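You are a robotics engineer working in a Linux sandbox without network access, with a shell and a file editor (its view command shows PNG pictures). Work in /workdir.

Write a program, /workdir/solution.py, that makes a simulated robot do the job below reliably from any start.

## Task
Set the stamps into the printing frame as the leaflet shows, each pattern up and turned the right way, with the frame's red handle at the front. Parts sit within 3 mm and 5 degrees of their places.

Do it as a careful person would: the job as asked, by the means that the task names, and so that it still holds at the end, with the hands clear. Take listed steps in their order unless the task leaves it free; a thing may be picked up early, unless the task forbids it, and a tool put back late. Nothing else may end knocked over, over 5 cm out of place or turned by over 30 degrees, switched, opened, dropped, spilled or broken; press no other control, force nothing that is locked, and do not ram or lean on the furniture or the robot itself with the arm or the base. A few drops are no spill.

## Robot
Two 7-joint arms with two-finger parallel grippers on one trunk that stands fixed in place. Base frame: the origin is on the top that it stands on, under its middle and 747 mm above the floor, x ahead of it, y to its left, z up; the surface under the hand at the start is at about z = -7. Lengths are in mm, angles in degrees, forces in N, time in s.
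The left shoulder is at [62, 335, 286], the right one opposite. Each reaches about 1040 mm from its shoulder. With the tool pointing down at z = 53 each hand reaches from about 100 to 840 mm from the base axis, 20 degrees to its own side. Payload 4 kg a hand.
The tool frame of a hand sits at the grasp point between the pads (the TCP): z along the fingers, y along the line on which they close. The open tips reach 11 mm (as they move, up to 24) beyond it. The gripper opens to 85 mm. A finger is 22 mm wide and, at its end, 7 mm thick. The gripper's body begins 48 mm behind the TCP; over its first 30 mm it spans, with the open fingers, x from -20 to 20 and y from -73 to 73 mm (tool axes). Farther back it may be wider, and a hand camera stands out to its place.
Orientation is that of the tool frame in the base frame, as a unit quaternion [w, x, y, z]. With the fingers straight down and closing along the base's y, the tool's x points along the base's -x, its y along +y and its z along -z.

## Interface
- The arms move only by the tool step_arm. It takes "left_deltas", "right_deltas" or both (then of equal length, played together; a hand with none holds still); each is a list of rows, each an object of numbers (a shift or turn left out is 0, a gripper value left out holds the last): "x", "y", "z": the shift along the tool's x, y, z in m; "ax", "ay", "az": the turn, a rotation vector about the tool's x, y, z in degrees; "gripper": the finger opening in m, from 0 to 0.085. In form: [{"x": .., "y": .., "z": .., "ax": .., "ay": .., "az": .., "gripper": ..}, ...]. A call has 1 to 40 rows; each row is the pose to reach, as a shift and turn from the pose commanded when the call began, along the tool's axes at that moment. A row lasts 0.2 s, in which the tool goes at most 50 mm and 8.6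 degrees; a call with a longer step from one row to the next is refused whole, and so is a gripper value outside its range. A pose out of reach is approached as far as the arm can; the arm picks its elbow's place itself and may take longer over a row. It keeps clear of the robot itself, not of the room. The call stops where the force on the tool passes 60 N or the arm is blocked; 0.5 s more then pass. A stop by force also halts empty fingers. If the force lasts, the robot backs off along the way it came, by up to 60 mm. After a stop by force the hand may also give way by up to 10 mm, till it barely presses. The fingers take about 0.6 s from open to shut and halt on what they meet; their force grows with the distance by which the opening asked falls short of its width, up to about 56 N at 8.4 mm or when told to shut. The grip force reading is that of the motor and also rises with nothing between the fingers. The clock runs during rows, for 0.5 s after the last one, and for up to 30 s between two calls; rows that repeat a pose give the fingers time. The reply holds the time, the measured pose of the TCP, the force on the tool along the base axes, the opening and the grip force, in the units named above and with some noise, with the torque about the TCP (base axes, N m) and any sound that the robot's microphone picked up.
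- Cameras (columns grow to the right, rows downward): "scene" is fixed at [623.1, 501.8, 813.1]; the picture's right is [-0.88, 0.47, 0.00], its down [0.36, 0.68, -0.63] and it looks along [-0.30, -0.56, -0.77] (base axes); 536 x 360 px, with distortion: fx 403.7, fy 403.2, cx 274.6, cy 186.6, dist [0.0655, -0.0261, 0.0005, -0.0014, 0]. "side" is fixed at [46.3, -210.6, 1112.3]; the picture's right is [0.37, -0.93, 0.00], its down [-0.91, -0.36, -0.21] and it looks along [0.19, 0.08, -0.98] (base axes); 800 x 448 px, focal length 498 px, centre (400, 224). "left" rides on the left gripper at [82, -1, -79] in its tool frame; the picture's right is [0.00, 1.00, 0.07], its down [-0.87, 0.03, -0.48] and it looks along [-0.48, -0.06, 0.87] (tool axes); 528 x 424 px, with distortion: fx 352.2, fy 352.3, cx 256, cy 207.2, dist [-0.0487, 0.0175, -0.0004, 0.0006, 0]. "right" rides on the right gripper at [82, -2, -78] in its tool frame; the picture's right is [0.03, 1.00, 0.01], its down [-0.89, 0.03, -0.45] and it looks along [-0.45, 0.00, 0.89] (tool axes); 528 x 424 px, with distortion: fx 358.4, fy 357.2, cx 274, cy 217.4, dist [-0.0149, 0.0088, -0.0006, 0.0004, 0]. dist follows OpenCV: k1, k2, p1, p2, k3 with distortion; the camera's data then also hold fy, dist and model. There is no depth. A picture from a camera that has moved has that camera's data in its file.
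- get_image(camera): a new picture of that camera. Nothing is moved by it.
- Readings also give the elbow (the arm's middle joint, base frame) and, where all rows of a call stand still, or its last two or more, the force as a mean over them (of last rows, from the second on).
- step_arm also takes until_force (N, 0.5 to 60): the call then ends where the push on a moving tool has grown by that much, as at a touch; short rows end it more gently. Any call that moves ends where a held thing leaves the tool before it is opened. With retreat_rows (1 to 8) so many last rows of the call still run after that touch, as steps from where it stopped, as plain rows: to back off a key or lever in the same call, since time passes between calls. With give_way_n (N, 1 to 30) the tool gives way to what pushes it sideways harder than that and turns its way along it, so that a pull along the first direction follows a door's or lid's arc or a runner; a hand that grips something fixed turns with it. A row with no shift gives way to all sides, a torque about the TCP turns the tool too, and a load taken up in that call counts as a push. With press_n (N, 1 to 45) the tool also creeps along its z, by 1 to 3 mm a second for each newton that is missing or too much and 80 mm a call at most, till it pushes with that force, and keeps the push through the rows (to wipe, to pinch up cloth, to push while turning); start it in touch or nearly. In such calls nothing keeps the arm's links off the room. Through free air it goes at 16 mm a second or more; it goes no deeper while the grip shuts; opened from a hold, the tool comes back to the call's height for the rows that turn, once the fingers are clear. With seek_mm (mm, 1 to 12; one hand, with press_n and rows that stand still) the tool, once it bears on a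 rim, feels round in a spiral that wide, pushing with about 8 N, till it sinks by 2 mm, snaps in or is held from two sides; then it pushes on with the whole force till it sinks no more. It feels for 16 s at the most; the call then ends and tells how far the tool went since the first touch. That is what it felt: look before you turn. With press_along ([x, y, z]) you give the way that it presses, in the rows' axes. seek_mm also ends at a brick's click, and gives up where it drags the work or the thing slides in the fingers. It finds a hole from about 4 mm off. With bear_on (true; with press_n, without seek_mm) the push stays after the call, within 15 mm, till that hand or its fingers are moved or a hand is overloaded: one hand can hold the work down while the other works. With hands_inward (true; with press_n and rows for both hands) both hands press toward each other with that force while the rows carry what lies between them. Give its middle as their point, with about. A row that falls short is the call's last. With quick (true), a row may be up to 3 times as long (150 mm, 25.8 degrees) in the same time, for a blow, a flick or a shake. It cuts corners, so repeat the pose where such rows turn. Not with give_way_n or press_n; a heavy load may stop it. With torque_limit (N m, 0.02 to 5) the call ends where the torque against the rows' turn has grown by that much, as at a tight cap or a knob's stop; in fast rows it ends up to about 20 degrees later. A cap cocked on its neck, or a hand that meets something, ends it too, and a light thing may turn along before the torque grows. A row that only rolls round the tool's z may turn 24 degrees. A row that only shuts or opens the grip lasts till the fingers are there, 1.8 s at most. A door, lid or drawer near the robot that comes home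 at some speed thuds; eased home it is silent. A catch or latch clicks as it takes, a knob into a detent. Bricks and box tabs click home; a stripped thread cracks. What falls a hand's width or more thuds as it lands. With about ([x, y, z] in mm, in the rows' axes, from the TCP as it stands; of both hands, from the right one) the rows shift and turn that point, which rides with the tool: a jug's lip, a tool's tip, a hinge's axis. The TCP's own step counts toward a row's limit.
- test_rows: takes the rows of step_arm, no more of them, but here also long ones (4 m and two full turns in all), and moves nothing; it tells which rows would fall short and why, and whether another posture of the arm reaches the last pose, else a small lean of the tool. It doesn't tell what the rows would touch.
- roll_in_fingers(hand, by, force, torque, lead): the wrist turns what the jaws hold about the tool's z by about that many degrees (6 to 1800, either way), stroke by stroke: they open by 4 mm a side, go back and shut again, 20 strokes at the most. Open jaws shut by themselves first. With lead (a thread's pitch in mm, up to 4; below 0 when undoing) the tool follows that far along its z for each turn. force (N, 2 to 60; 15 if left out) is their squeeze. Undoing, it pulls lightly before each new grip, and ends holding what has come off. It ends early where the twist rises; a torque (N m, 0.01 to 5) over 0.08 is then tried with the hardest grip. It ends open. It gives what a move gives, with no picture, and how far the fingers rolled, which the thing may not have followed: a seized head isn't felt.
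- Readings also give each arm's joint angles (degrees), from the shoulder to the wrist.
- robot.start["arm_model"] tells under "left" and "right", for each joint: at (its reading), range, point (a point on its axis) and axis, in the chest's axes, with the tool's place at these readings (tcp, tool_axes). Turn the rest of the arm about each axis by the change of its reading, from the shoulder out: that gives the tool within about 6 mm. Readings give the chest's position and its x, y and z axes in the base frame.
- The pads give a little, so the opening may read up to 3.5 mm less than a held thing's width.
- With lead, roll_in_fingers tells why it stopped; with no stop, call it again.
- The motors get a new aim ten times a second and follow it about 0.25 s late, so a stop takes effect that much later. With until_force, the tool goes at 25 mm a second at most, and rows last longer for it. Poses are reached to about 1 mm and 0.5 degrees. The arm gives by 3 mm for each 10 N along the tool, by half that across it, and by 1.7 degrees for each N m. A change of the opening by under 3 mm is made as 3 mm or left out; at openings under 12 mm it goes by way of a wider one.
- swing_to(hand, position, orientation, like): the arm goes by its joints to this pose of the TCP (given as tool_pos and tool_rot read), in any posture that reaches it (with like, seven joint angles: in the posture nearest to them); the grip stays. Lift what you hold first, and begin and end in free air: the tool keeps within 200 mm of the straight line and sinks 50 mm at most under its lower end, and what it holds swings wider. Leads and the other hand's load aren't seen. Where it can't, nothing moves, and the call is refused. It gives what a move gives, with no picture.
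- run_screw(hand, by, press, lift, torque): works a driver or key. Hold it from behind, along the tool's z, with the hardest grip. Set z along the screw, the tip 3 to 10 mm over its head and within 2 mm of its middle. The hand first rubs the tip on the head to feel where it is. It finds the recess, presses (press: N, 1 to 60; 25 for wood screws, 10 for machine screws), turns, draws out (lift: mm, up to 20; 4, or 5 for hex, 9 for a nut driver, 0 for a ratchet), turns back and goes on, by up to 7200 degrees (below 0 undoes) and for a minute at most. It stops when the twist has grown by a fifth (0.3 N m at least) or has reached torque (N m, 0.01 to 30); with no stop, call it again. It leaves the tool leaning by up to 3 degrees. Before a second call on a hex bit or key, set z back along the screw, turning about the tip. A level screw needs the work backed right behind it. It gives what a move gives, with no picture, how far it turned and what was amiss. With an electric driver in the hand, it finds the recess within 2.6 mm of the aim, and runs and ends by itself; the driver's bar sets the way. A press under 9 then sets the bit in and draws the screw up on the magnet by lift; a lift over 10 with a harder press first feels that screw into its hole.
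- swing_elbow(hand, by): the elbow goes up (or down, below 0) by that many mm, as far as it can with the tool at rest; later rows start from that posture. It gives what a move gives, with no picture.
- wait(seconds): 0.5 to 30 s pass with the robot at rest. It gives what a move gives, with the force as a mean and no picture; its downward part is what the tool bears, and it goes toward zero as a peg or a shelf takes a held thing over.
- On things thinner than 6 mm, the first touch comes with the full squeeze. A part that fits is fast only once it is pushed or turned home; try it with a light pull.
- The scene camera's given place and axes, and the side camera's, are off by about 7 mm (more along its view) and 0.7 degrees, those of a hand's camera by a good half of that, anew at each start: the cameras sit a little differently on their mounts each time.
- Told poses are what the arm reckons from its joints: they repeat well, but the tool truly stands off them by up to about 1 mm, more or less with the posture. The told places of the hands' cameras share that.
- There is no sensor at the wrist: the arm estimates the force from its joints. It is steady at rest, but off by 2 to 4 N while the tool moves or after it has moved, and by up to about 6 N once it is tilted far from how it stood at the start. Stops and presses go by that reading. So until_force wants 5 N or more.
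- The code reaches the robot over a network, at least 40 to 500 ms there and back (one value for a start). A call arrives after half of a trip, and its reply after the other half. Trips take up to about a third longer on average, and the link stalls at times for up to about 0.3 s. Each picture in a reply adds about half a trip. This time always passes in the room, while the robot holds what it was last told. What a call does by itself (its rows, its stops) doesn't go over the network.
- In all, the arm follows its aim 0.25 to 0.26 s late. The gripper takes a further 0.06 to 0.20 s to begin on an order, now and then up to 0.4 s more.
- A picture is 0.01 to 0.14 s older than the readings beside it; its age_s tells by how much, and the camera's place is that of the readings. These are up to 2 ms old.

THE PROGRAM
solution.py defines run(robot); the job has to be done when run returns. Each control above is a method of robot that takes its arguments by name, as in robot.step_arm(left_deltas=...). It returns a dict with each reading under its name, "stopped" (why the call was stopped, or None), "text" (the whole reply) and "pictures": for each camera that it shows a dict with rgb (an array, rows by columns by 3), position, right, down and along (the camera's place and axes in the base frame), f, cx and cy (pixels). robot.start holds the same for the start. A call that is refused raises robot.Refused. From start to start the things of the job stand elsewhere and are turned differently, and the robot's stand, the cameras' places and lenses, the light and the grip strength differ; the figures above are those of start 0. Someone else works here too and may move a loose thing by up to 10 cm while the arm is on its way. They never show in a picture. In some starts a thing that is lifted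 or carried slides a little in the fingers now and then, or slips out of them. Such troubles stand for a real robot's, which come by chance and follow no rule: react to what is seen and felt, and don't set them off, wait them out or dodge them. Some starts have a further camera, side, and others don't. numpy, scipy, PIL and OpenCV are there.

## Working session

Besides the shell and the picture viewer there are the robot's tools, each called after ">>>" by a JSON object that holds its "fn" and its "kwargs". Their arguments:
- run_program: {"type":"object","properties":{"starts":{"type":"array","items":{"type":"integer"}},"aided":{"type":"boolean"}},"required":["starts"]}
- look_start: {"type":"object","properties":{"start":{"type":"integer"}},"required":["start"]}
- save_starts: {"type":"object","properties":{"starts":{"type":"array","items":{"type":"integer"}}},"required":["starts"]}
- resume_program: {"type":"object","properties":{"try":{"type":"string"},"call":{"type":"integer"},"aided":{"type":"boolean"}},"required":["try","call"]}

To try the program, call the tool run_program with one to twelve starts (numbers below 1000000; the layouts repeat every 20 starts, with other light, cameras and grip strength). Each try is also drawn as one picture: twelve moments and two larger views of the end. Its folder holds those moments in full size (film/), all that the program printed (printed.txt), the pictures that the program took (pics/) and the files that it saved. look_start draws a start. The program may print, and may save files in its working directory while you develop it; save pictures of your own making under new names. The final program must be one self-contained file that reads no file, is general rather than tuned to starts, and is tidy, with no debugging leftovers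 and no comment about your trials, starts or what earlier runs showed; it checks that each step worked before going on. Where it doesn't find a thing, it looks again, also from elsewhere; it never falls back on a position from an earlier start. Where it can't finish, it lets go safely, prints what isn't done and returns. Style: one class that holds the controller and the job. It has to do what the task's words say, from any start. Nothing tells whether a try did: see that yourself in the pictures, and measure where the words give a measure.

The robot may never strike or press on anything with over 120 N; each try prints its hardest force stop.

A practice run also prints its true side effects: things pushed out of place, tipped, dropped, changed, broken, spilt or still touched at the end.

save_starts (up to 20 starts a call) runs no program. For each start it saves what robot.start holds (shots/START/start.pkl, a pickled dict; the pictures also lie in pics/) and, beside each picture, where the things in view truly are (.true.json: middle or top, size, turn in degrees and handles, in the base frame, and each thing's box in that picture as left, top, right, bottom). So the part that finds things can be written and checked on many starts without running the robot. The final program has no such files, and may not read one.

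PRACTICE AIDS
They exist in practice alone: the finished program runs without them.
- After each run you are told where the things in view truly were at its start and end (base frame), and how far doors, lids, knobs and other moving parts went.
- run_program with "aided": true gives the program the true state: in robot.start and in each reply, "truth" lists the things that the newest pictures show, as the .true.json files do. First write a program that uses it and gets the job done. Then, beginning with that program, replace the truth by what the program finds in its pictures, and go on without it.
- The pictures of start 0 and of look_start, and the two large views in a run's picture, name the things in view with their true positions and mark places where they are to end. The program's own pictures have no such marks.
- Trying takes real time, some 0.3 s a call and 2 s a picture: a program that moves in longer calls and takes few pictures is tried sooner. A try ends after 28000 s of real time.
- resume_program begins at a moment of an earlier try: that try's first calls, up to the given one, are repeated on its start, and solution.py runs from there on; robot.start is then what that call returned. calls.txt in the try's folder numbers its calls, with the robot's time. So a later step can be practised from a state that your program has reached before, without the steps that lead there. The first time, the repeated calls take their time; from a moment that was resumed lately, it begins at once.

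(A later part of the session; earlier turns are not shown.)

```bash
cd /workdir && cat build.sh && wc -l src/* && cat src/a_geom.py src/b_vision.py
```

```text
#!/bin/sh
cd /workdir
if [ "$1" = final ]; then cat src/*.py > solution.py; else cat src/*.py dev/trace.py $1 > solution.py; fi
python -c "import ast;ast.parse(open('/workdir/solution.py').read())" && wc -l solution.py
  235 src/a_geom.py
  497 src/b_vision.py
  119 src/c_room.py
  892 src/d_job.py
 1743 total
"""Sets the stamps and border strips into the printing frame as the leaflet shows.

Lengths are in mm and angles in degrees. Poses are 4 x 4 matrices in the base frame.
The shapes below are proportions: their true size is measured in the pictures.
"""
import contextlib
import functools
import itertools
from collections import Counter
from types import SimpleNamespace as Record

import cv2
import numpy as np
from scipy import ndimage, optimize
from scipy.sparse.csgraph import connected_components
from scipy.spatial.transform import Rotation

HANDS = ("left", "right")
OTHER_HAND = {"left": "right", "right": "left"}
HAND_SIGN = {"left": -1, "right": 1}
UP = np.array([0.0, 0.0, 1.0])
TOOL_DOWN = np.diag([1.0, -1.0, -1.0])
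WIDE_OPEN, HAND_LENGTH, WRIST_REACH, ROLL_LIMIT = 85.0, 310.0, (248.0, 728.0), 165.0

# A piece (stamp or strip) has its origin in the middle of its underside.
WOOD_TOP, PLATE_TOP, RELIEF_TOP, BEVEL = 20.6, 23.35, 25.7, 0.5
STAMP_HALF, STRIP_HALF = (18.0, 18.0), (98.0, 8.0)
DASH_PITCH, DASHES = 24.3, 8
SYMMETRY = {"chevron": 360, "bar": 180, "cross": 90, "dot": 90, "diamond": 90, "strip": 180}
STAMPS = [kind for kind in SYMMETRY if kind != "strip"]

# The frame has its origin in the middle of its top face and its handle toward -y.
FRAME_HALF, FRAME_HEIGHT, POCKET_DEPTH = (111.1, 121.1), 24.0, 8.0
CELL_HALF, SLOT_HALF = (18.55, 18.55), (98.9, 8.55)
HANDLE_HALF, HANDLE_OUT = 34.0, 12.0
COLUMN_PITCH, ROW_PITCH = 40.2, 55.2
CELLS = [(COLUMN_PITCH * column, ROW_PITCH * row) for row in (1, 0, -1) for column in range(-2, 3)]
SLOTS = [(0.0, 100.4), (0.0, -100.4)]
POCKETS = CELLS + SLOTS
POCKET_NAMES = [f"{row} row, stamp {number}" for row in ("back", "middle", "front") for number in range(1, 6)]
POCKET_NAMES += ["back strip", "front strip"]
STEPS = [range(0, 5), range(5, 10), range(10, 15), range(15, 17)]

# The leaflet has its origin under the middle of its lower edge and leans back toward +y, where the wall is.
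SHEET_HALF, SHEET_LENGTH, SHEET_SLOPE, WALL_BEHIND = 210.0, 305.0, 60.0, 175.0
PANEL_PLACE = (126.0, 73.0)

# Heights: of the finger tips over a held piece's underside, and of that over the table while it is carried.
TIP_HEIGHT, CARRY_HEIGHT = 10.0, 57.0

# The way of a piece's leading corner into a pocket: shift toward the two walls, height over the rim, share of each tilt.
CORNER_FIRST = [(-0.8, -3, 17, 1, 1), (-1.5, -3, 8, 1, 1), (-2.3, -3, 2, 1, 1), (-2.3, -3, 2, 1, 1),
                (-2.3, -3, -3, 1, 1), (-2.3, -3, -3, 1, 1), (0, -3, -3, 1, 1), (2, -2.5, -3, 1, 1),
                (2, -2.5, -3, 0.7, 1), (2, -2.5, -3, 0.3, 1), (1.6, -2, -3, 0, 1), (1.3, 0, -3, 0, 1),
                (1.3, 2, -3, 0, 1), (1.3, 2, -3, 0, 0.7), (1.3, 2, -3, 0, 0.35), (1, 1.6, -3.5, 0, 0),
                (0.6, 0.8, -4.5, 0, 0)]


def amended(record, **changes):
    return Record(**{**vars(record), **changes})


# ---------------------------------------------------------------- geometry

def turn(x=0.0, y=0.0, z=0.0):
    return Rotation.from_rotvec([x, y, z], degrees=True).as_matrix()


def turn_of(rotation):
    return Rotation.from_matrix(rotation[..., :3, :3]).as_rotvec(degrees=True)


def make_pose(place=(0, 0, 0), rotation=np.eye(3)):
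    pose = np.eye(4)
    pose[:3, :3], pose[:3, 3] = rotation, place
    return pose


def inverse(pose):
    return make_pose(-pose[:3, :3].T @ pose[:3, 3], pose[:3, :3].T)


def shifted(pose, shift):
    return make_pose(shift) @ pose


def transform(pose, points):
    return np.asarray(points, float) @ pose[:3, :3].T + pose[:3, 3]


def heading(vector):
    return np.degrees(np.arctan2(vector[1], vector[0]))


def wrap(angle, period=360):
    return (angle + period / 2) % period - period / 2


def apart(first, second):
    """Level distance between two poses."""
    return np.linalg.norm(first[:2, 3] - second[:2, 3])


def grid(xs, ys, z=0.0):
    x, y = np.meshgrid(xs, ys)
    return np.stack([x, y, np.full_like(x, z, dtype=float)], -1)


def corners(low, high):
    return np.array(list(itertools.product(*zip(low, high))), float)


def rectangle(half_x, half_y, x=0.0, y=0.0):
    return np.array([[-1, -1], [1, -1], [1, 1], [-1, 1]]) * [half_x, half_y] + [x, y]


# ---------------------------------------------------------------- shapes

def half_size(kind):
    return np.array(STRIP_HALF if kind == "strip" else STAMP_HALF)


def piece_box(kind):
    x, y = half_size(kind)
    return np.array([[-x, -y, 0.0], [x, y, RELIEF_TOP]])


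def relief(kind):
    """Outlines of the white pattern, anticlockwise; a hole runs clockwise."""
    arrow = np.array([[0.8, 0], [-10.8, 13.7], [-13.8, 11.3], [-4.5, 0], [-13.8, -11.3], [-10.8, -13.7]])
    rhombus = np.array([[1.0, 0], [0, 1], [-1, 0], [0, -1]])
    arm = np.array([[3.6, -3.6], [14.1, -3.6], [14.1, 3.6]])
    return {
        "chevron": [arrow, arrow + [13.1, 0]],
        "bar": [rectangle(13.5, 2.4, 0, y) for y in (-10, 0, 10)],
        "cross": [np.vstack([arm @ turn(z=90 * i)[:2, :2].T for i in range(4)])],
        "dot": [rectangle(4.2, 4.2, x, y) for x in (-8, 8) for y in (-8, 8)],
        "diamond": [15.3 * rhombus, 9.7 * rhombus[::-1]],
        "strip": [rectangle(7.7, 2.6, DASH_PITCH * (i - (DASHES - 1) / 2)) for i in range(DASHES)],
    }[kind]


def pattern(kind, points):
    """Whiteness (0 to 1) of a piece's face at these points of it, slightly blurred."""
    middle, zoom = np.array([440, 120]), 4
    canvas = np.zeros(2 * middle[::-1], np.uint8)
    cv2.fillPoly(canvas, [np.round(line * zoom + middle).astype(np.int32) for line in relief(kind)], 1)
    canvas = cv2.GaussianBlur(canvas.astype(np.float32), None, 0.8 * zoom)
    return sample(canvas, points[..., :2] * zoom + middle)


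def edges(outline, z, step, side=0, bright=0, wall=0.0, slack=0.0):
    """Points along an outline, one a row: place (3), tangent (3), side, bright, wall, slack.

    side: 1 if the edge shows only where the wall under it faces the camera, -1 if only where it doesn't.
    bright: 1 if the inside is the brighter, -1 if the darker. wall, slack: doubt in its height and place.
    """
    rows = []
    for start, end in zip(outline, np.roll(outline, -1, axis=0)):
        length = np.linalg.norm(end - start)
        along = (end - start) / length
        count = max(1, round((length - 2) / step))
        for distance in 1 + (np.arange(count) + 0.5) / count * (length - 2):
            rows.append([*(start + along * distance), z, *along, 0, side, bright, wall, slack])
    return np.array(rows)


def relief_edges(kind, z, step, yaw=0, place=(0, 0), slack=0.0):
    lines = [line @ turn(z=yaw)[:2, :2].T + place for line in relief(kind)]
    return np.vstack([edges(line, z, step, side, 1, wall, slack) for line in lines for side, wall in ((-1, 0), (1, 1.5))])


def piece_edges(kind):
    plate = rectangle(*(half_size(kind) - BEVEL))
    return np.vstack([edges(plate, PLATE_TOP, 3, side=-1, bright=-1), edges(plate, WOOD_TOP, 3, side=1, bright=-1),
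                      edges(rectangle(*half_size(kind)), 1.2, 3, side=1, slack=0.2),
                      relief_edges(kind, RELIEF_TOP, 2.5)])


def faces(low, high):
    """A box's faces, the top first: each with its pose, z outward, and the box's half size in those axes."""
    middle, half = np.add(low, high) / 2, np.subtract(high, low) / 2
    return [Record(pose=make_pose(middle + half * rotation[:, 2], rotation), half=np.abs(half @ rotation))
            for rotation in (turn(), turn(x=90), turn(x=180), turn(x=-90), turn(y=90), turn(y=-90))]


def block_faces(kind):
    x, y = half_size(kind) - BEVEL
    return faces((-x, -y, BEVEL), (x, y, WOOD_TOP))


def face_edges(face):
    """The edges round a face of a piece's wooden block, which is brighter than the plate on it."""
    rows = edges(rectangle(*face.half[:2]), 0, 2.5, slack=0.3)
    rows[:, :3], rows[:, 3:6] = transform(face.pose, rows[:, :3]), rows[:, 3:6] @ face.pose[:3, :3].T
    rows[:, 7] = (rows[:, 2] > WOOD_TOP - 0.1) * (face.pose[2, 2] < 0.5)
    return rows


def frame_edges():
    parts = [edges(rectangle(*FRAME_HALF), 0, 4, side=-1),
             edges(rectangle(*FRAME_HALF), -FRAME_HEIGHT, 4, side=1, slack=0.3)]
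    for x, y in SLOTS:
        parts.append(edges(rectangle(*SLOT_HALF, x, y)[::-1], 0, 4))
    for x, y in CELLS:
        pocket = rectangle(*CELL_HALF, x, y)[::-1]
        floor = edges(pocket, -POCKET_DEPTH, 4, side=1, slack=0.4)
        under_brass = (floor[:, 3] == 0) & (np.abs(floor[:, 0]) < STRIP_HALF[0])
        parts += [edges(pocket, 0, 4), floor[under_brass]]
    return np.vstack(parts)


EDGES = {kind: piece_edges(kind) for kind in SYMMETRY}
FRAME_EDGES = frame_edges()


def tip_reach(gap):
    """How far the finger tips reach beyond the TCP at this opening."""
    return np.sqrt(57.15 ** 2 - (gap / 2 - 5.4) ** 2) - 32.8


def hand_boxes(gap):
    """Boxes (low corner, high corner) in the tool frame round the hand; the fingers come first."""
    tip, pad = tip_reach(gap), gap / 2
    boxes = []
    for low, high in (((-11, pad, tip - 5.5), (11, pad + 7.2, tip)),
                      ((-11, pad, tip - 40), (11, pad + 14.3, tip - 5.5)),
                      ((-17, pad, tip - 62), (17, pad + 33, tip - 40)),
                      ((-19, 0, -78), (19, max(60, pad + 31), -48))):
        boxes += [(low, high), ((low[0], -high[1], low[2]), (high[0], -low[1], high[2]))]
    return boxes + [((-38, -44, -135), (38, 44, -70)), ((-68, -25, -130), (-38, 25, -75)),
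                    ((38, -24, -130), (110, 24, -70)), ((-42, -42, -350), (42, 42, -135)),
                    ((42, -48, -195), (90, 48, -135))]


# ---------------------------------------------------------------- pictures

def sample(image, pixels):
    pixels = np.asarray(pixels, np.float32)
    flat = pixels.reshape(-1, pixels.shape[-2] if pixels.ndim > 2 else 1, 2)
    values = cv2.remap(image, flat, None, cv2.INTER_LINEAR) if pixels.size else np.empty(0)
    return values.reshape(pixels.shape[:-1] + image.shape[2:])


def told_camera(picture):
    axes = np.array([picture["right"], picture["down"], picture["along"]]).T
    return make_pose(picture["position"], Rotation.from_matrix(axes).as_matrix())


def woodness(rgb):
    """Brightness wherever a picture is warmer in colour than the table, and 0 elsewhere."""
    warmth, grey = np.log((rgb[..., 0] + 8) / (rgb[..., 2] + 8)), rgb.mean(2)
    table = np.percentile(warmth[grey >= np.median(grey)], 25)
    return (rgb[..., 1] * np.clip((warmth - table - 0.08) / 0.22, 0, 1)).astype(np.float32)


def make_view(picture):
    """A picture with its camera; 'free' marks the pixels that the hand doesn't hide."""
    rgb = cv2.GaussianBlur(picture["rgb"].astype(np.float32), None, 0.6)
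    free = np.zeros(rgb.shape[:2], np.float32)
    free[3:-3, 3:-3] = 1
    return Record(rgb=rgb, grey=rgb.mean(2), red=np.log((rgb[..., 0] + 8) / (rgb[..., 1] + 8)), free=free,
                  wood=woodness(rgb), told=told_camera(picture), camera=told_camera(picture),
                  focal=np.array([picture["f"], picture.get("fy", picture["f"])]),
                  centre=np.array([picture["cx"], picture["cy"]]) - 0.5,
                  dist=np.array(picture.get("dist", np.zeros(5))))


def project(view, points, camera=None):
    local = transform(inverse(view.camera if camera is None else camera), points)
    depth = np.maximum(local[..., 2], 1.0)
    x, y = np.clip(local[..., 0] / depth, -9, 9), np.clip(local[..., 1] / depth, -9, 9)
    k1, k2, p1, p2, k3 = view.dist
    r2 = np.minimum(x * x + y * y, 2.0)
    gain = 1 + r2 * (k1 + r2 * (k2 + r2 * k3))
    bent = np.stack([x * gain + 2 * p1 * x * y + p2 * (r2 + 2 * x * x),
                     y * gain + 2 * p2 * x * y + p1 * (r2 + 2 * y * y)], -1)
    return bent * view.focal + view.centre


def in_sight(view, points):
    return sample(view.free, project(view, points)) > 0.99


def hiding(view, solids, rim=3):
    """The view with these solids (each given by its corners) masked out."""
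    free = view.free.copy()
    for points in solids:
        hull = cv2.convexHull(np.round(project(view, points)).astype(np.int32))
        cv2.fillConvexPoly(free, hull, 0)
        cv2.polylines(free, [hull], True, 0, 2 * rim)
    return amended(view, free=free)


def plan_view(view, z, cell):
    """The part of the level plane z that the view shows: its points, their pixels and which are in sight."""
    eye = view.camera[:3, 3]
    span = np.linspace(-1.6, 1.6, 65) * (eye[2] - z)
    rough = grid(eye[0] + span, eye[1] + span, z)
    rough = np.vstack([rough[in_sight(view, rough)], eye])
    low, high = rough.min(0) - 20, rough.max(0) + 20
    points = grid(np.arange(low[0], high[0], cell), np.arange(low[1], high[1], cell), z)
    pixels = project(view, points)
    return points, pixels, sample(view.free, pixels) > 0.99


def correlation(first, second):
    first, second = first - first.mean(), second - second.mean()
    return float((first * second).sum() / (np.linalg.norm(first) * np.linalg.norm(second) + 1e-6))


def peaks(score, least, spacing):
    rows, columns = np.nonzero((score > least) & (score == ndimage.maximum_filter(score, spacing)))
    return sorted(zip(rows, columns), key=lambda at: -score[at])


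# ---------------------------------------------------------------- fitting shapes to edges

def edge_profiles(view, model, pose, scale, reach):
    """The picture's contrast across each visible model edge, and how the edge moves with the pose."""
    points = transform(pose, model[:, :3] * scale)
    tangents = model[:, 3:6] @ pose[:3, :3].T
    facing = (np.cross(tangents, pose[:3, 2]) * (view.camera[:3, 3] - points)).sum(1)
    wanted = model[:, 6] * facing >= 0
    keep = wanted & in_sight(view, points)
    if keep.sum() < 20:
        return None
    model, points, tangents = model[keep], points[keep], tangents[keep]
    pixels = project(view, points)
    along = project(view, points + tangents) - pixels
    along /= np.linalg.norm(along, axis=1, keepdims=True) + 1e-9
    outward = along[:, ::-1] * [-1, 1]
    slide = np.stack([((project(view, points + axis) - pixels) * outward).sum(1) for axis in pose[:3, :3].T], 1)
    half = int(2 * reach * np.median(np.linalg.norm(slide, axis=1))) + 6
    offsets = np.arange(-half - 1, half + 2) / 2
    across = pixels[:, None] + offsets[:, None] * outward[:, None]
    colour = sum(sample(view.rgb, across + step * along[:, None]) for step in (-1.2, 0, 1.2)) / 3
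    change = colour[:, :-2] - colour[:, 2:]
    bright = model[:, 7:8]
    contrast = np.where(bright == 0, np.sqrt((change ** 2).mean(2)), np.maximum(bright * change.mean(2), 0))
    contrast *= sample(view.free, across[:, 1:-1]) > 0.5
    strength = contrast ** 2 / (contrast ** 2 + (1.5 + 0.06 * colour[:, 1:-1].mean(2)) ** 2)
< truncated lines 353-477 >
        return []
    middles, axes = map(np.array, zip(*dashes))
    between = (middles[:, None] - middles) / scale
    length = np.linalg.norm(between, axis=2)
    linked = (np.abs(length - DASH_PITCH) < 3.5) & (np.abs((between * axes).sum(2)) > 0.95 * length)
    count, chains = connected_components(linked & linked.T)
    guesses = []
    for chain in (middles[chains == number] for number in range(count)):
        if not 3 <= len(chain) <= DASHES:
            continue
        axis = np.linalg.svd(chain - chain.mean(0))[2][0]
        pitch, missing = axis * DASH_PITCH * scale, DASHES - len(chain)
        beyond = chain.mean(0) + np.outer([-1, 1], pitch) * (len(chain) / 2 + 0.85)
        ends = in_sight(view, beyond)
        if not missing or ends.sum() == 1:
            guesses.append(("strip", chain.mean(0) + pitch * missing / 2 * (1 if ends[0] else -1), heading(axis)))
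    return guesses


def piece_guesses(view, floor, scale):
    """Kind and rough pose of what looks like a piece that lies pattern up at about this height."""
    cell, rise = 1.5, (RELIEF_TOP - 0.5) * scale
    points, pixels, seen = plan_view(view, floor + rise, cell * scale)
    blur = 0.4 * cell * view.focal[0] / (view.camera[2, 3] - floor)
    grey = np.sqrt(sample(cv2.GaussianBlur(view.grey, None, blur), pixels))
    return [(kind, make_pose(place - rise * UP, turn(z=yaw))) for kind, place, yaw
            in strip_guesses(view, points, grey, seen, cell, scale) + stamp_guesses(points, grey, seen, cell)]


def find_pieces(view, floor, scale, freedom=(4, 4, 0.5, 0, 0, 6)):
    """The pieces that lie flat and pattern up at this height."""
    pieces = []
    for kind, pose in piece_guesses(view, floor, scale):
        if all(apart(pose, other.pose) > 22 * scale for other in pieces):
            piece = fit_piece(view, kind, pose, scale, freedom)
            if piece.good:
                pieces.append(piece)
    return pieces


def fit_tilted(view, kind, pose, scale):
    """Refines the pose of a piece that needn't lie flat, by its pattern."""
    freedom = (8, 8, 8, 12, 12, 8)
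    return fit_piece(view, kind, fit_piece(view, kind, pose, scale, freedom, sunk=True).pose, scale, freedom, sunk=True)


def fit_fallen(view, kind, pose, scale):
    """Refines the pose of a piece whose pattern needn't show, by its wooden block."""
    for reach in (5.0, 3.0, 1.5):
        eye = transform(inverse(pose), view.camera[:3, 3]) / scale
        shown = [face for face in block_faces(kind) if transform(inverse(face.pose), eye)[2] > np.linalg.norm(eye) / 8]
        model = np.vstack([face_edges(face) for face in shown])
        piece = fit_edges(view, model, pose, scale, (8, 8, 8, 1 if kind == "strip" else 8, 8, 8), (reach,))
        pose = piece.pose

    def levels(image, points):
        points = transform(pose, points * scale)
        return np.percentile(np.r_[0, sample(image, project(view, points))[in_sight(view, points)]], [6, 50, 90])

    top = max(shown, key=lambda face: pose[2] @ face.pose[:, 2])
    area = grid(*(np.arange(2 - half, half - 2, 2) for half in top.half[:2]))
    low, _, high = levels(view.wood, transform(top.pose, area))
    piece.kind, piece.fallen, piece.likeness = kind, True, low / (high + 5)
    seam = face_edges(top)[face_edges(top)[:, 7] > 0, :3]
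    plate, wood = (levels(view.grey, seam + rise * UP)[1] for rise in (1.5, -2.5))
    paleness = plate / (wood + 1) if len(seam) else 0.3
    piece.good = piece.likeness > 0.65 and piece.quality > 0.86 and paleness < 0.5
    tilt = np.arccos(min(1, pose[2] @ top.pose[:, 2]))
    piece.score = piece.good + piece.quality + piece.lead / 500 - 0.3 * paleness - 0.15 * tilt
    if kind == "strip":
        dashes = grid(np.arange(-90, 90, 2), [0], RELIEF_TOP - 0.5)
        grey = sample(view.grey, project(view, transform(pose, (dashes + 2 * top.pose[:3, 2]) * scale)))
        piece.score += 0.2 * correlation(grey, pattern(kind, dashes))
    return piece


def fit_askew(view, kind, pose, scale, fallen=False):
    """Fits a piece that shows where this pose has it, but which may be tilted and nearer or farther."""
    pivot = transform(pose, (WOOD_TOP / 2 if fallen else RELIEF_TOP) * scale * UP)
    rolls, fits = [0] if fallen and kind == "strip" else [-23, 0, 23], []
    for roll, pitch in itertools.product(rolls, (-7, 0, 7) if kind == "strip" else (-23, 0, 23)):
        tilt = make_pose(pivot, turn(*roll * pose[:3, 0] + pitch * np.cross(UP, pose[:3, 0])))
        fits.append((fit_fallen if fallen else fit_tilted)(view, kind, tilt @ shifted(pose, -pivot), scale))
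    return max(fits, key=lambda fit: fit.score)


def fallen_guesses(view, kind, floor, scale):
    """Rough poses of a piece on its side or its face, wherever the plan view has a patch of pale wood that size."""
    cell, guesses = 2.0, []
    for face in block_faces(kind)[1:2 if kind == "strip" else 3]:
        points, pixels, seen = plan_view(view, floor + 2 * face.half[2] * scale, cell * scale)
        wood = cv2.morphologyEx(sample(view.wood, pixels) * seen, cv2.MORPH_OPEN, np.ones((3, 3)))
        span = np.arange(-face.half[0] // cell - 8, face.half[0] // cell + 10) * cell
        yaws, scores = np.arange(0, 180, 200 / face.half[0]), []
        for yaw in yaws:
            out = (np.abs(grid(span, span) @ turn(z=yaw)) - face.half)[..., :2].max(2)
            inside, ring = out < -1, (out > 1) & (out < 7)
            scores.append(cv2.filter2D(wood, -1, inside / inside.sum() - 0.7 * ring / ring.sum()))
        best, choice = np.max(scores, 0), np.argmax(scores, 0)
        under = inverse(make_pose(face.pose[:3, 3] * scale, face.pose[:3, :3]))
        guesses += [make_pose(points[at], turn(z=yaws[choice[at]] + flip)) @ under
                    for at in peaks(best, max(15, best.max() / 2), 15)[:5] for flip in (0, 180)]
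    return guesses


def handle_redness(view, pose, scale):
    """How much redder than the wood the handle's place is; None where it's out of sight."""
    handle = transform(pose, grid(np.linspace(-26, 26, 9), -FRAME_HALF[1] - np.array([4, 7, 10]), -4) * scale)
    wood = transform(pose, grid(np.linspace(-100, 100, 21), [-115, -83, -28, 28, 83, 115]) * scale)
    handle, wood = (sample(view.red, project(view, at))[in_sight(view, at)] for at in (handle, wood))
    return np.percentile(handle, 75) - np.median(wood) if len(handle) > 8 and len(wood) > 8 else None


def frame_guesses(view, top, scale):
    """Poses at which the plan view has a brown patch of the frame's size on a paler ground."""
    cell = 6.0
    points, pixels, seen = plan_view(view, top, cell)
    seen = seen.astype(np.float32)
    red = sample(cv2.GaussianBlur(view.red - 0.25 * np.log(view.grey + 8), None, 2), pixels) * seen
    span = np.arange(-34, 35) * cell / scale
    best, choice = np.zeros_like(red), np.zeros_like(red)
    for yaw in range(0, 90, 5):
        out = np.abs(grid(span, span) @ turn(z=yaw)).max(2) - np.mean(FRAME_HALF)
        parts = []
        for zone in (out < 0, (out > -30) & (out < 0), (out > 8) & (out < 30)):
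            kernel = zone.astype(np.float32) / zone.sum()
            share = cv2.filter2D(seen, -1, kernel, borderType=cv2.BORDER_CONSTANT)
            parts.append((cv2.filter2D(red, -1, kernel, borderType=cv2.BORDER_CONSTANT) / (share + 1e-4), share))
        (whole, _), (rim, rim_share), (ground, ground_share) = parts
        score = ((whole + rim) / 2 - ground) * (np.minimum(rim_share, ground_share) > 0.45)
        choice[score > best] = yaw
        best = np.maximum(best, score)
    return [make_pose(points[at], turn(z=choice[at] + quarter)) for at in peaks(best, 0.08, 15)[:3]
            for quarter in (0, 90)]


def align_frame(view, model, pose, scale, size_doubt):
    """A frame's pose near this rough one at which its edges show best."""
    sight = pose[:3, :3].T @ (view.camera[:3, 3] - pose[:3, 3])
    for spans, counts, blur in (((21, 21, size_doubt, 0, 0, 6), (7, 7, 4, 0, 0, 3), 2.0),
                                ((4, 4, size_doubt / 4, 0, 0, 2), (4, 4, 3, 0, 0, 3), 0.8)):
        steps = lattice(spans, counts)
        steps[:, :3] = steps[:, :3] * [1, 1, 0] + steps[:, 2:3] * sight
        pose = search_edges(view, model, pose, scale, steps, blur)
    return pose


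def find_frame(view, top, scale):
    """The empty frame's fit, or None. Its distance from the camera is as uncertain as the scale."""
    freedom = (5, 5, 8, 0.7, 0.7, 2)
    fits = [fit_edges(view, FRAME_EDGES, align_frame(view, FRAME_EDGES, pose, scale, 0.12), scale, freedom)
            for pose in frame_guesses(view, top, scale)]
    for fit in sorted(fits, key=lambda fit: -fit.quality):
        if fit.quality < 0.68 or fit.shown < 0.4:
            continue
        ways = [fit.pose, fit.pose @ make_pose(rotation=turn(z=180))]
        redness = [handle_redness(view, way, scale) or 0 for way in ways]
        if max(redness) > 0.25:
            return fit_edges(view, FRAME_EDGES, ways[np.argmax(redness)], scale, freedom, (1.0,))
    return None


def calibrate(sightings, scale, table, table_doubt):
    """Hand camera corrections, table height and scale that best explain all sightings together.

    A sighting holds a view, the number of the thing seen, its rough pose, points of it and their pixels.
    """
    views = list({id(seen.view): seen.view for seen in sightings}.values())
    numbers = {id(view): number for number, view in enumerate(views)}
    things = {seen.thing: [*seen.pose[:2, 3], heading(seen.pose[:, 0])] for seen in sightings}
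    start = np.concatenate([[table, scale], np.zeros(6 * (2 + len(views))), *things.values()])
    doubt = np.concatenate([[table_doubt, 0.1], np.tile([4, 4, 4, 0.45, 0.45, 0.45], 2),
                            np.tile([0.35, 0.35, 0.35, 0.04, 0.04, 0.04], len(views)),
                            np.tile([50, 50, 5], len(things))])

    def unpack(change):
        values = start + change * doubt
        end = 2 + 6 * (2 + len(views))
        steps = [nudged(np.eye(4), step) for step in values[2:end].reshape(-1, 6)]
        places = {thing: make_pose((x, y, values[0]), turn(z=yaw))
                  for thing, (x, y, yaw) in zip(things, values[end:].reshape(-1, 3))}
        return Record(table=values[0], scale=values[1], mounts=dict(zip(HANDS, steps)), sway=steps[2:], places=places)

    def misses(change):
        guess = unpack(change)
        cameras = [view.told @ guess.mounts[view.hand] @ sway for view, sway in zip(views, guess.sway)]
        errors = np.concatenate([
            (project(seen.view, transform(guess.places[seen.thing], seen.points * guess.scale),
                     cameras[numbers[id(seen.view)]]) - seen.pixels).ravel() / 0.3 for seen in sightings])
        return np.concatenate([errors / (1 + (errors / 3) ** 2) ** 0.3, change])

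    result = optimize.least_squares(misses, np.zeros(len(start)), max_nfev=40, ftol=1e-4)
    found = unpack(result.x)
    found.error = 0.3 * np.percentile(np.abs(result.fun[:-len(start)]), 85)
    return found


def sighting(view, fit, scale, thing):
    """What calibrate needs of a fit: some points of the thing, with z from the table up, and their pixels."""
    if hasattr(fit, "kind"):
        points, lift = np.array([[*fit.points[:, :2].mean(0) * (fit.kind == "strip"), RELIEF_TOP - 1]]), 0
    else:
        points, lift = fit.points[::len(fit.points) // 16], FRAME_HEIGHT
    return Record(view=view, thing=thing, pose=fit.pose, points=points + lift * UP,
                  pixels=project(view, transform(fit.pose, points * scale)))


# ---------------------------------------------------------------- the leaflet

def dark_quadrangles(view):
    """Corner pixels, anticlockwise as seen, of the large dark four-sided patches."""
    for level in np.linspace(*np.percentile(view.grey[view.free > 0], [8, 92]), 9)[1:-1]:
        dark = cv2.morphologyEx((view.free * (view.grey < level)).astype(np.uint8), cv2.MORPH_OPEN, np.ones((3, 3)))
        for contour in cv2.findContours(dark, cv2.RETR_LIST, cv2.CHAIN_APPROX_NONE)[0]:
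            area = cv2.contourArea(contour)
            if area > 4000:
                outline = cv2.approxPolyDP(contour, 0.12 * np.sqrt(area), True)
                if len(outline) == 4 and cv2.isContourConvex(outline):
                    yield outline[:, 0].astype(np.float32)


def read_panel(view, quadrangle):
    """Reads a quadrangle as the filled frame seen from above, if it is one with its handle at the first side."""
    warp = cv2.getPerspectiveTransform(rectangle(*FRAME_HALF).astype(np.float32), quadrangle)
    grey = np.sqrt(view.grey)

    def pixels(points):
        return cv2.perspectiveTransform(np.ascontiguousarray(points[..., :2]), warp)

    def match(kind, yaw, place, play=4):
        x, y = half_size(kind).astype(int) - 3
        area = grid(np.arange(-x - play, x + play + 1), np.arange(-y - play, y + play + 1))
        template = pattern(kind, area[play:-play, play:-play] @ turn(z=yaw))
        picture = sample(grey, pixels(area + [*place, 0]))
        return cv2.matchTemplate(picture, cv2.GaussianBlur(template, None, 1), cv2.TM_CCOEFF_NORMED).max(), kind, yaw

    handle, wood = (np.median(sample(view.red, pixels(grid(np.linspace(-25, 25, 11), [y - 2, y, y + 2]))))
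                    for y in (-FRAME_HALF[1] - 6, -FRAME_HALF[1] + 6))
    if handle < wood + 0.1 or min(match("strip", 0, place)[0] for place in SLOTS) < 0.55:
        return None
    ranked = [sorted(match(kind, yaw, place) for kind in STAMPS for yaw in range(0, SYMMETRY[kind], 90))
              for place in CELLS]
    if any(cell[-1][0] < max(0.62, cell[-2][0] + 0.1) for cell in ranked):
        return None
    return Record(design=[cell[-1][1:] for cell in ranked] + [("strip", 0)] * len(SLOTS), quadrangle=quadrangle,
                  score=np.mean([cell[-1][0] for cell in ranked]))


def read_leaflet(view):
    """The kind and turn for each pocket, and the pose that the panel would have if drawn at full size."""
    panels = [read_panel(view, np.roll(quadrangle, start, axis=0))
              for quadrangle in dark_quadrangles(view) for start in range(4)]
    panel = max(filter(None, panels), key=lambda panel: panel.score, default=None)
    if panel:
        lens = np.array([[view.focal[0], 0, view.centre[0]], [0, view.focal[1], view.centre[1]], [0, 0, 1]])
        outline = np.c_[rectangle(*FRAME_HALF), np.zeros(4)]
        _, rotation, place = cv2.solvePnP(outline, panel.quadrangle, lens, view.dist, flags=cv2.SOLVEPNP_SQPNP)
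        pose = view.camera @ make_pose(place.ravel(), turn(*np.degrees(rotation.ravel())))
        model = [edges(line @ turn(z=yaw)[:2, :2].T + place, 0, 4, bright=1)
                 for (kind, yaw), place in zip(panel.design, POCKETS) for line in relief(kind)]
        panel.pose = fit_edges(view, np.vstack(model + [edges(outline[:, :2], 0, 4)]), pose, 1,
                               (30, 30, 30, 10, 10, 5), (3, 2, 1)).pose
    return panel
```

```bash
cd /workdir && cat src/c_room.py
```

```text
# ---------------------------------------------------------------- room to move

def tool_poses(values):
    """Tool poses from their place (3), lean (2) and the heading of the camera's side."""
    values = np.atleast_2d(values).astype(float)
    poses = np.tile(np.eye(4), (len(values), 1, 1))
    lean = Rotation.from_rotvec(values[:, 3:] * [1, 1, 0], degrees=True)
    poses[:, :3, :3] = (lean * Rotation.from_rotvec(values[:, 3:] * UP, degrees=True)).as_matrix() @ TOOL_DOWN
    poses[:, :3, 3] = values[:, :3]
    return poses


def tool_values(pose):
    axis = np.cross(-UP, pose[:3, 2])
    lean = axis / (np.linalg.norm(axis) + 1e-9) * np.degrees(np.arctan2(np.linalg.norm(axis), -pose[2, 2]))
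    return np.array([*pose[:3, 3], *lean[:2], heading(turn(*lean).T @ pose[:3, 0])])


def path_through(points, step):
    """Tool poses, a row's length apart, along these tool values; the first is left out."""
    values = []
    for start, end in zip(points, points[1:]):
        rows = max(np.linalg.norm((end - start)[:3]) / step, np.linalg.norm((end - start)[3:]) / 7)
        values.append(np.linspace(start, end, int(rows) + 2)[1:])
    return tool_poses(np.vstack(values))


def line(first, last, step):
    """Tool poses along the straight way from one pose to another."""
    start, end = tool_values(first), tool_values(last)
    end[5] = start[5] + wrap(end[5] - start[5])
    return path_through([start, end], step)


def detours(start, end):
    """Ways from one set of tool values to another, the short ones first."""
    yield [start, end]
    sides = (0, -60, 60, -140, 140)
    for offset in sorted(itertools.product(sides, sides, (0, 50, 130, 260)), key=np.linalg.norm)[1:]:
        offset = np.array([*offset, 0, 0, 0])
        yield [start, (start + end) / 2 + offset, end]
        yield [start, start + offset, end + offset, end]
        middle = (start + end)[:3] / 2 + offset[:3]
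        yield [start, np.r_[middle, start[3:]], np.r_[middle, end[3:]], end]


def skin(low, high, spacing):
    """Points on a box's faces."""
    axes = [np.linspace(a, b, int((b - a) / spacing) + 2) for a, b in zip(low, high)]
    points = np.stack(np.meshgrid(*axes), -1).reshape(-1, 3)
    return points[((points == low) | (points == high)).any(1)]


def hand_skin(gap):
    spacings = itertools.chain((4, 4, 4, 4, 12, 12), itertools.repeat(22))
    return np.vstack([skin(*box, spacing) for box, spacing in zip(hand_boxes(gap), spacings)])


def solid(pose, low, high, rounding=0.0):
    """An obstacle: all that is within rounding of a box."""
    low, high = np.array(low, float), np.array(high, float)
    return Record(into=inverse(pose @ make_pose((low + high) / 2)), half=(high - low) / 2, rounding=rounding,
                  bounds=np.sort(transform(pose, corners(low, high)), axis=0)[[0, -1]])


def rod(start, end, radius):
    axes = np.linalg.svd([np.subtract(end, start)])[2].T
    half = np.array([np.linalg.norm(np.subtract(end, start)) / 2, 0, 0])
    return solid(make_pose(np.add(start, end) / 2, axes), -half, half, radius)


MAST = [rod((0, 0, 0), (0, 0, 40), 57), rod((0, 0, 100), (-120, 0, 700), 22),
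        solid(np.eye(4), (-110, -27, 80), (78, 27, 105), 2)]


def clearances(poses, points, solids, horizon=40.0):
    """How near these points, carried through the poses, come to each solid; at most horizon."""
    poses = np.reshape(poses, (-1, 4, 4))
    cloud = points @ poses[:, :3, :3].transpose(0, 2, 1) + poses[:, None, :3, 3]
    low, high = cloud.min(1), cloud.max(1)
    nearest = np.full(len(solids), horizon)
    for number, body in enumerate(solids):
        reach = horizon + body.rounding
        near = cloud[((high > body.bounds[0] - reach) & (low < body.bounds[1] + reach)).all(1)].reshape(-1, 3)
        out = np.abs(transform(body.into, near[near[:, 2] < body.bounds[1, 2] + reach])) - body.half
        if len(out):
            distances = np.linalg.norm(np.maximum(out, 0), axis=1) + np.minimum(out.max(1), 0)
            nearest[number] = min(horizon, distances.min() - body.rounding)
    return nearest


@functools.cache
def grips(kind, scale, top=0):
    """The ways to grip a piece that lies with this face up.

    Each has the tool's pose on the piece, the width gripped, a cost, and the piece's most upright pose on the
    table that leaning the tool can bring about.
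    """
    sides, pitch = ((0, 180), 20) if kind == "strip" else ((0, 90, 180, 270), 6)
    places = [(step * pitch, 0) for step in range(-2, 3)] + [(0, 5)]
    box, found = piece_box(kind) * scale, []
    face = faces(*box)[top]
    depth = min(RELIEF_TOP * scale - TIP_HEIGHT, 2 * face.half[2] - 4)
    for side, lean, (along, higher) in itertools.product(sides, (0, 12, -12, 24, -24, 35, -35, 45), places):
        facing = turn(z=side)
        width = 2 * np.abs(facing[:, 1]) @ face.half
        rotation = facing @ turn(y=-lean) @ TOOL_DOWN
        tips = facing @ [along + 0.1 * lean, 0, 10 * np.sin(np.radians(abs(lean))) + higher - depth]
        leans = [lean] if kind == "strip" else [lean, -35, 45]
        rest = max((turn(*facing[:, 1] * (lean - other)) @ face.pose[:3, :3].T for other in leans),
                   key=lambda turned: round(turned[2, 2], 2))
        outline = corners(*box) @ rest.T
        tilt = np.degrees(np.arccos(round(rest[2, 2], 4)))
        cost = max(lean, -2 * lean) + 70 * abs(along) / face.half[0] + 14 * higher + 3 * tilt
        found.append(Record(grip=face.pose @ make_pose(tips - tip_reach(width) * rotation[:, 2], rotation), width=width,
                            cost=cost, rest=make_pose(-np.r_[outline.mean(0)[:2], outline[:, 2].min()], rest)))
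    return found
```

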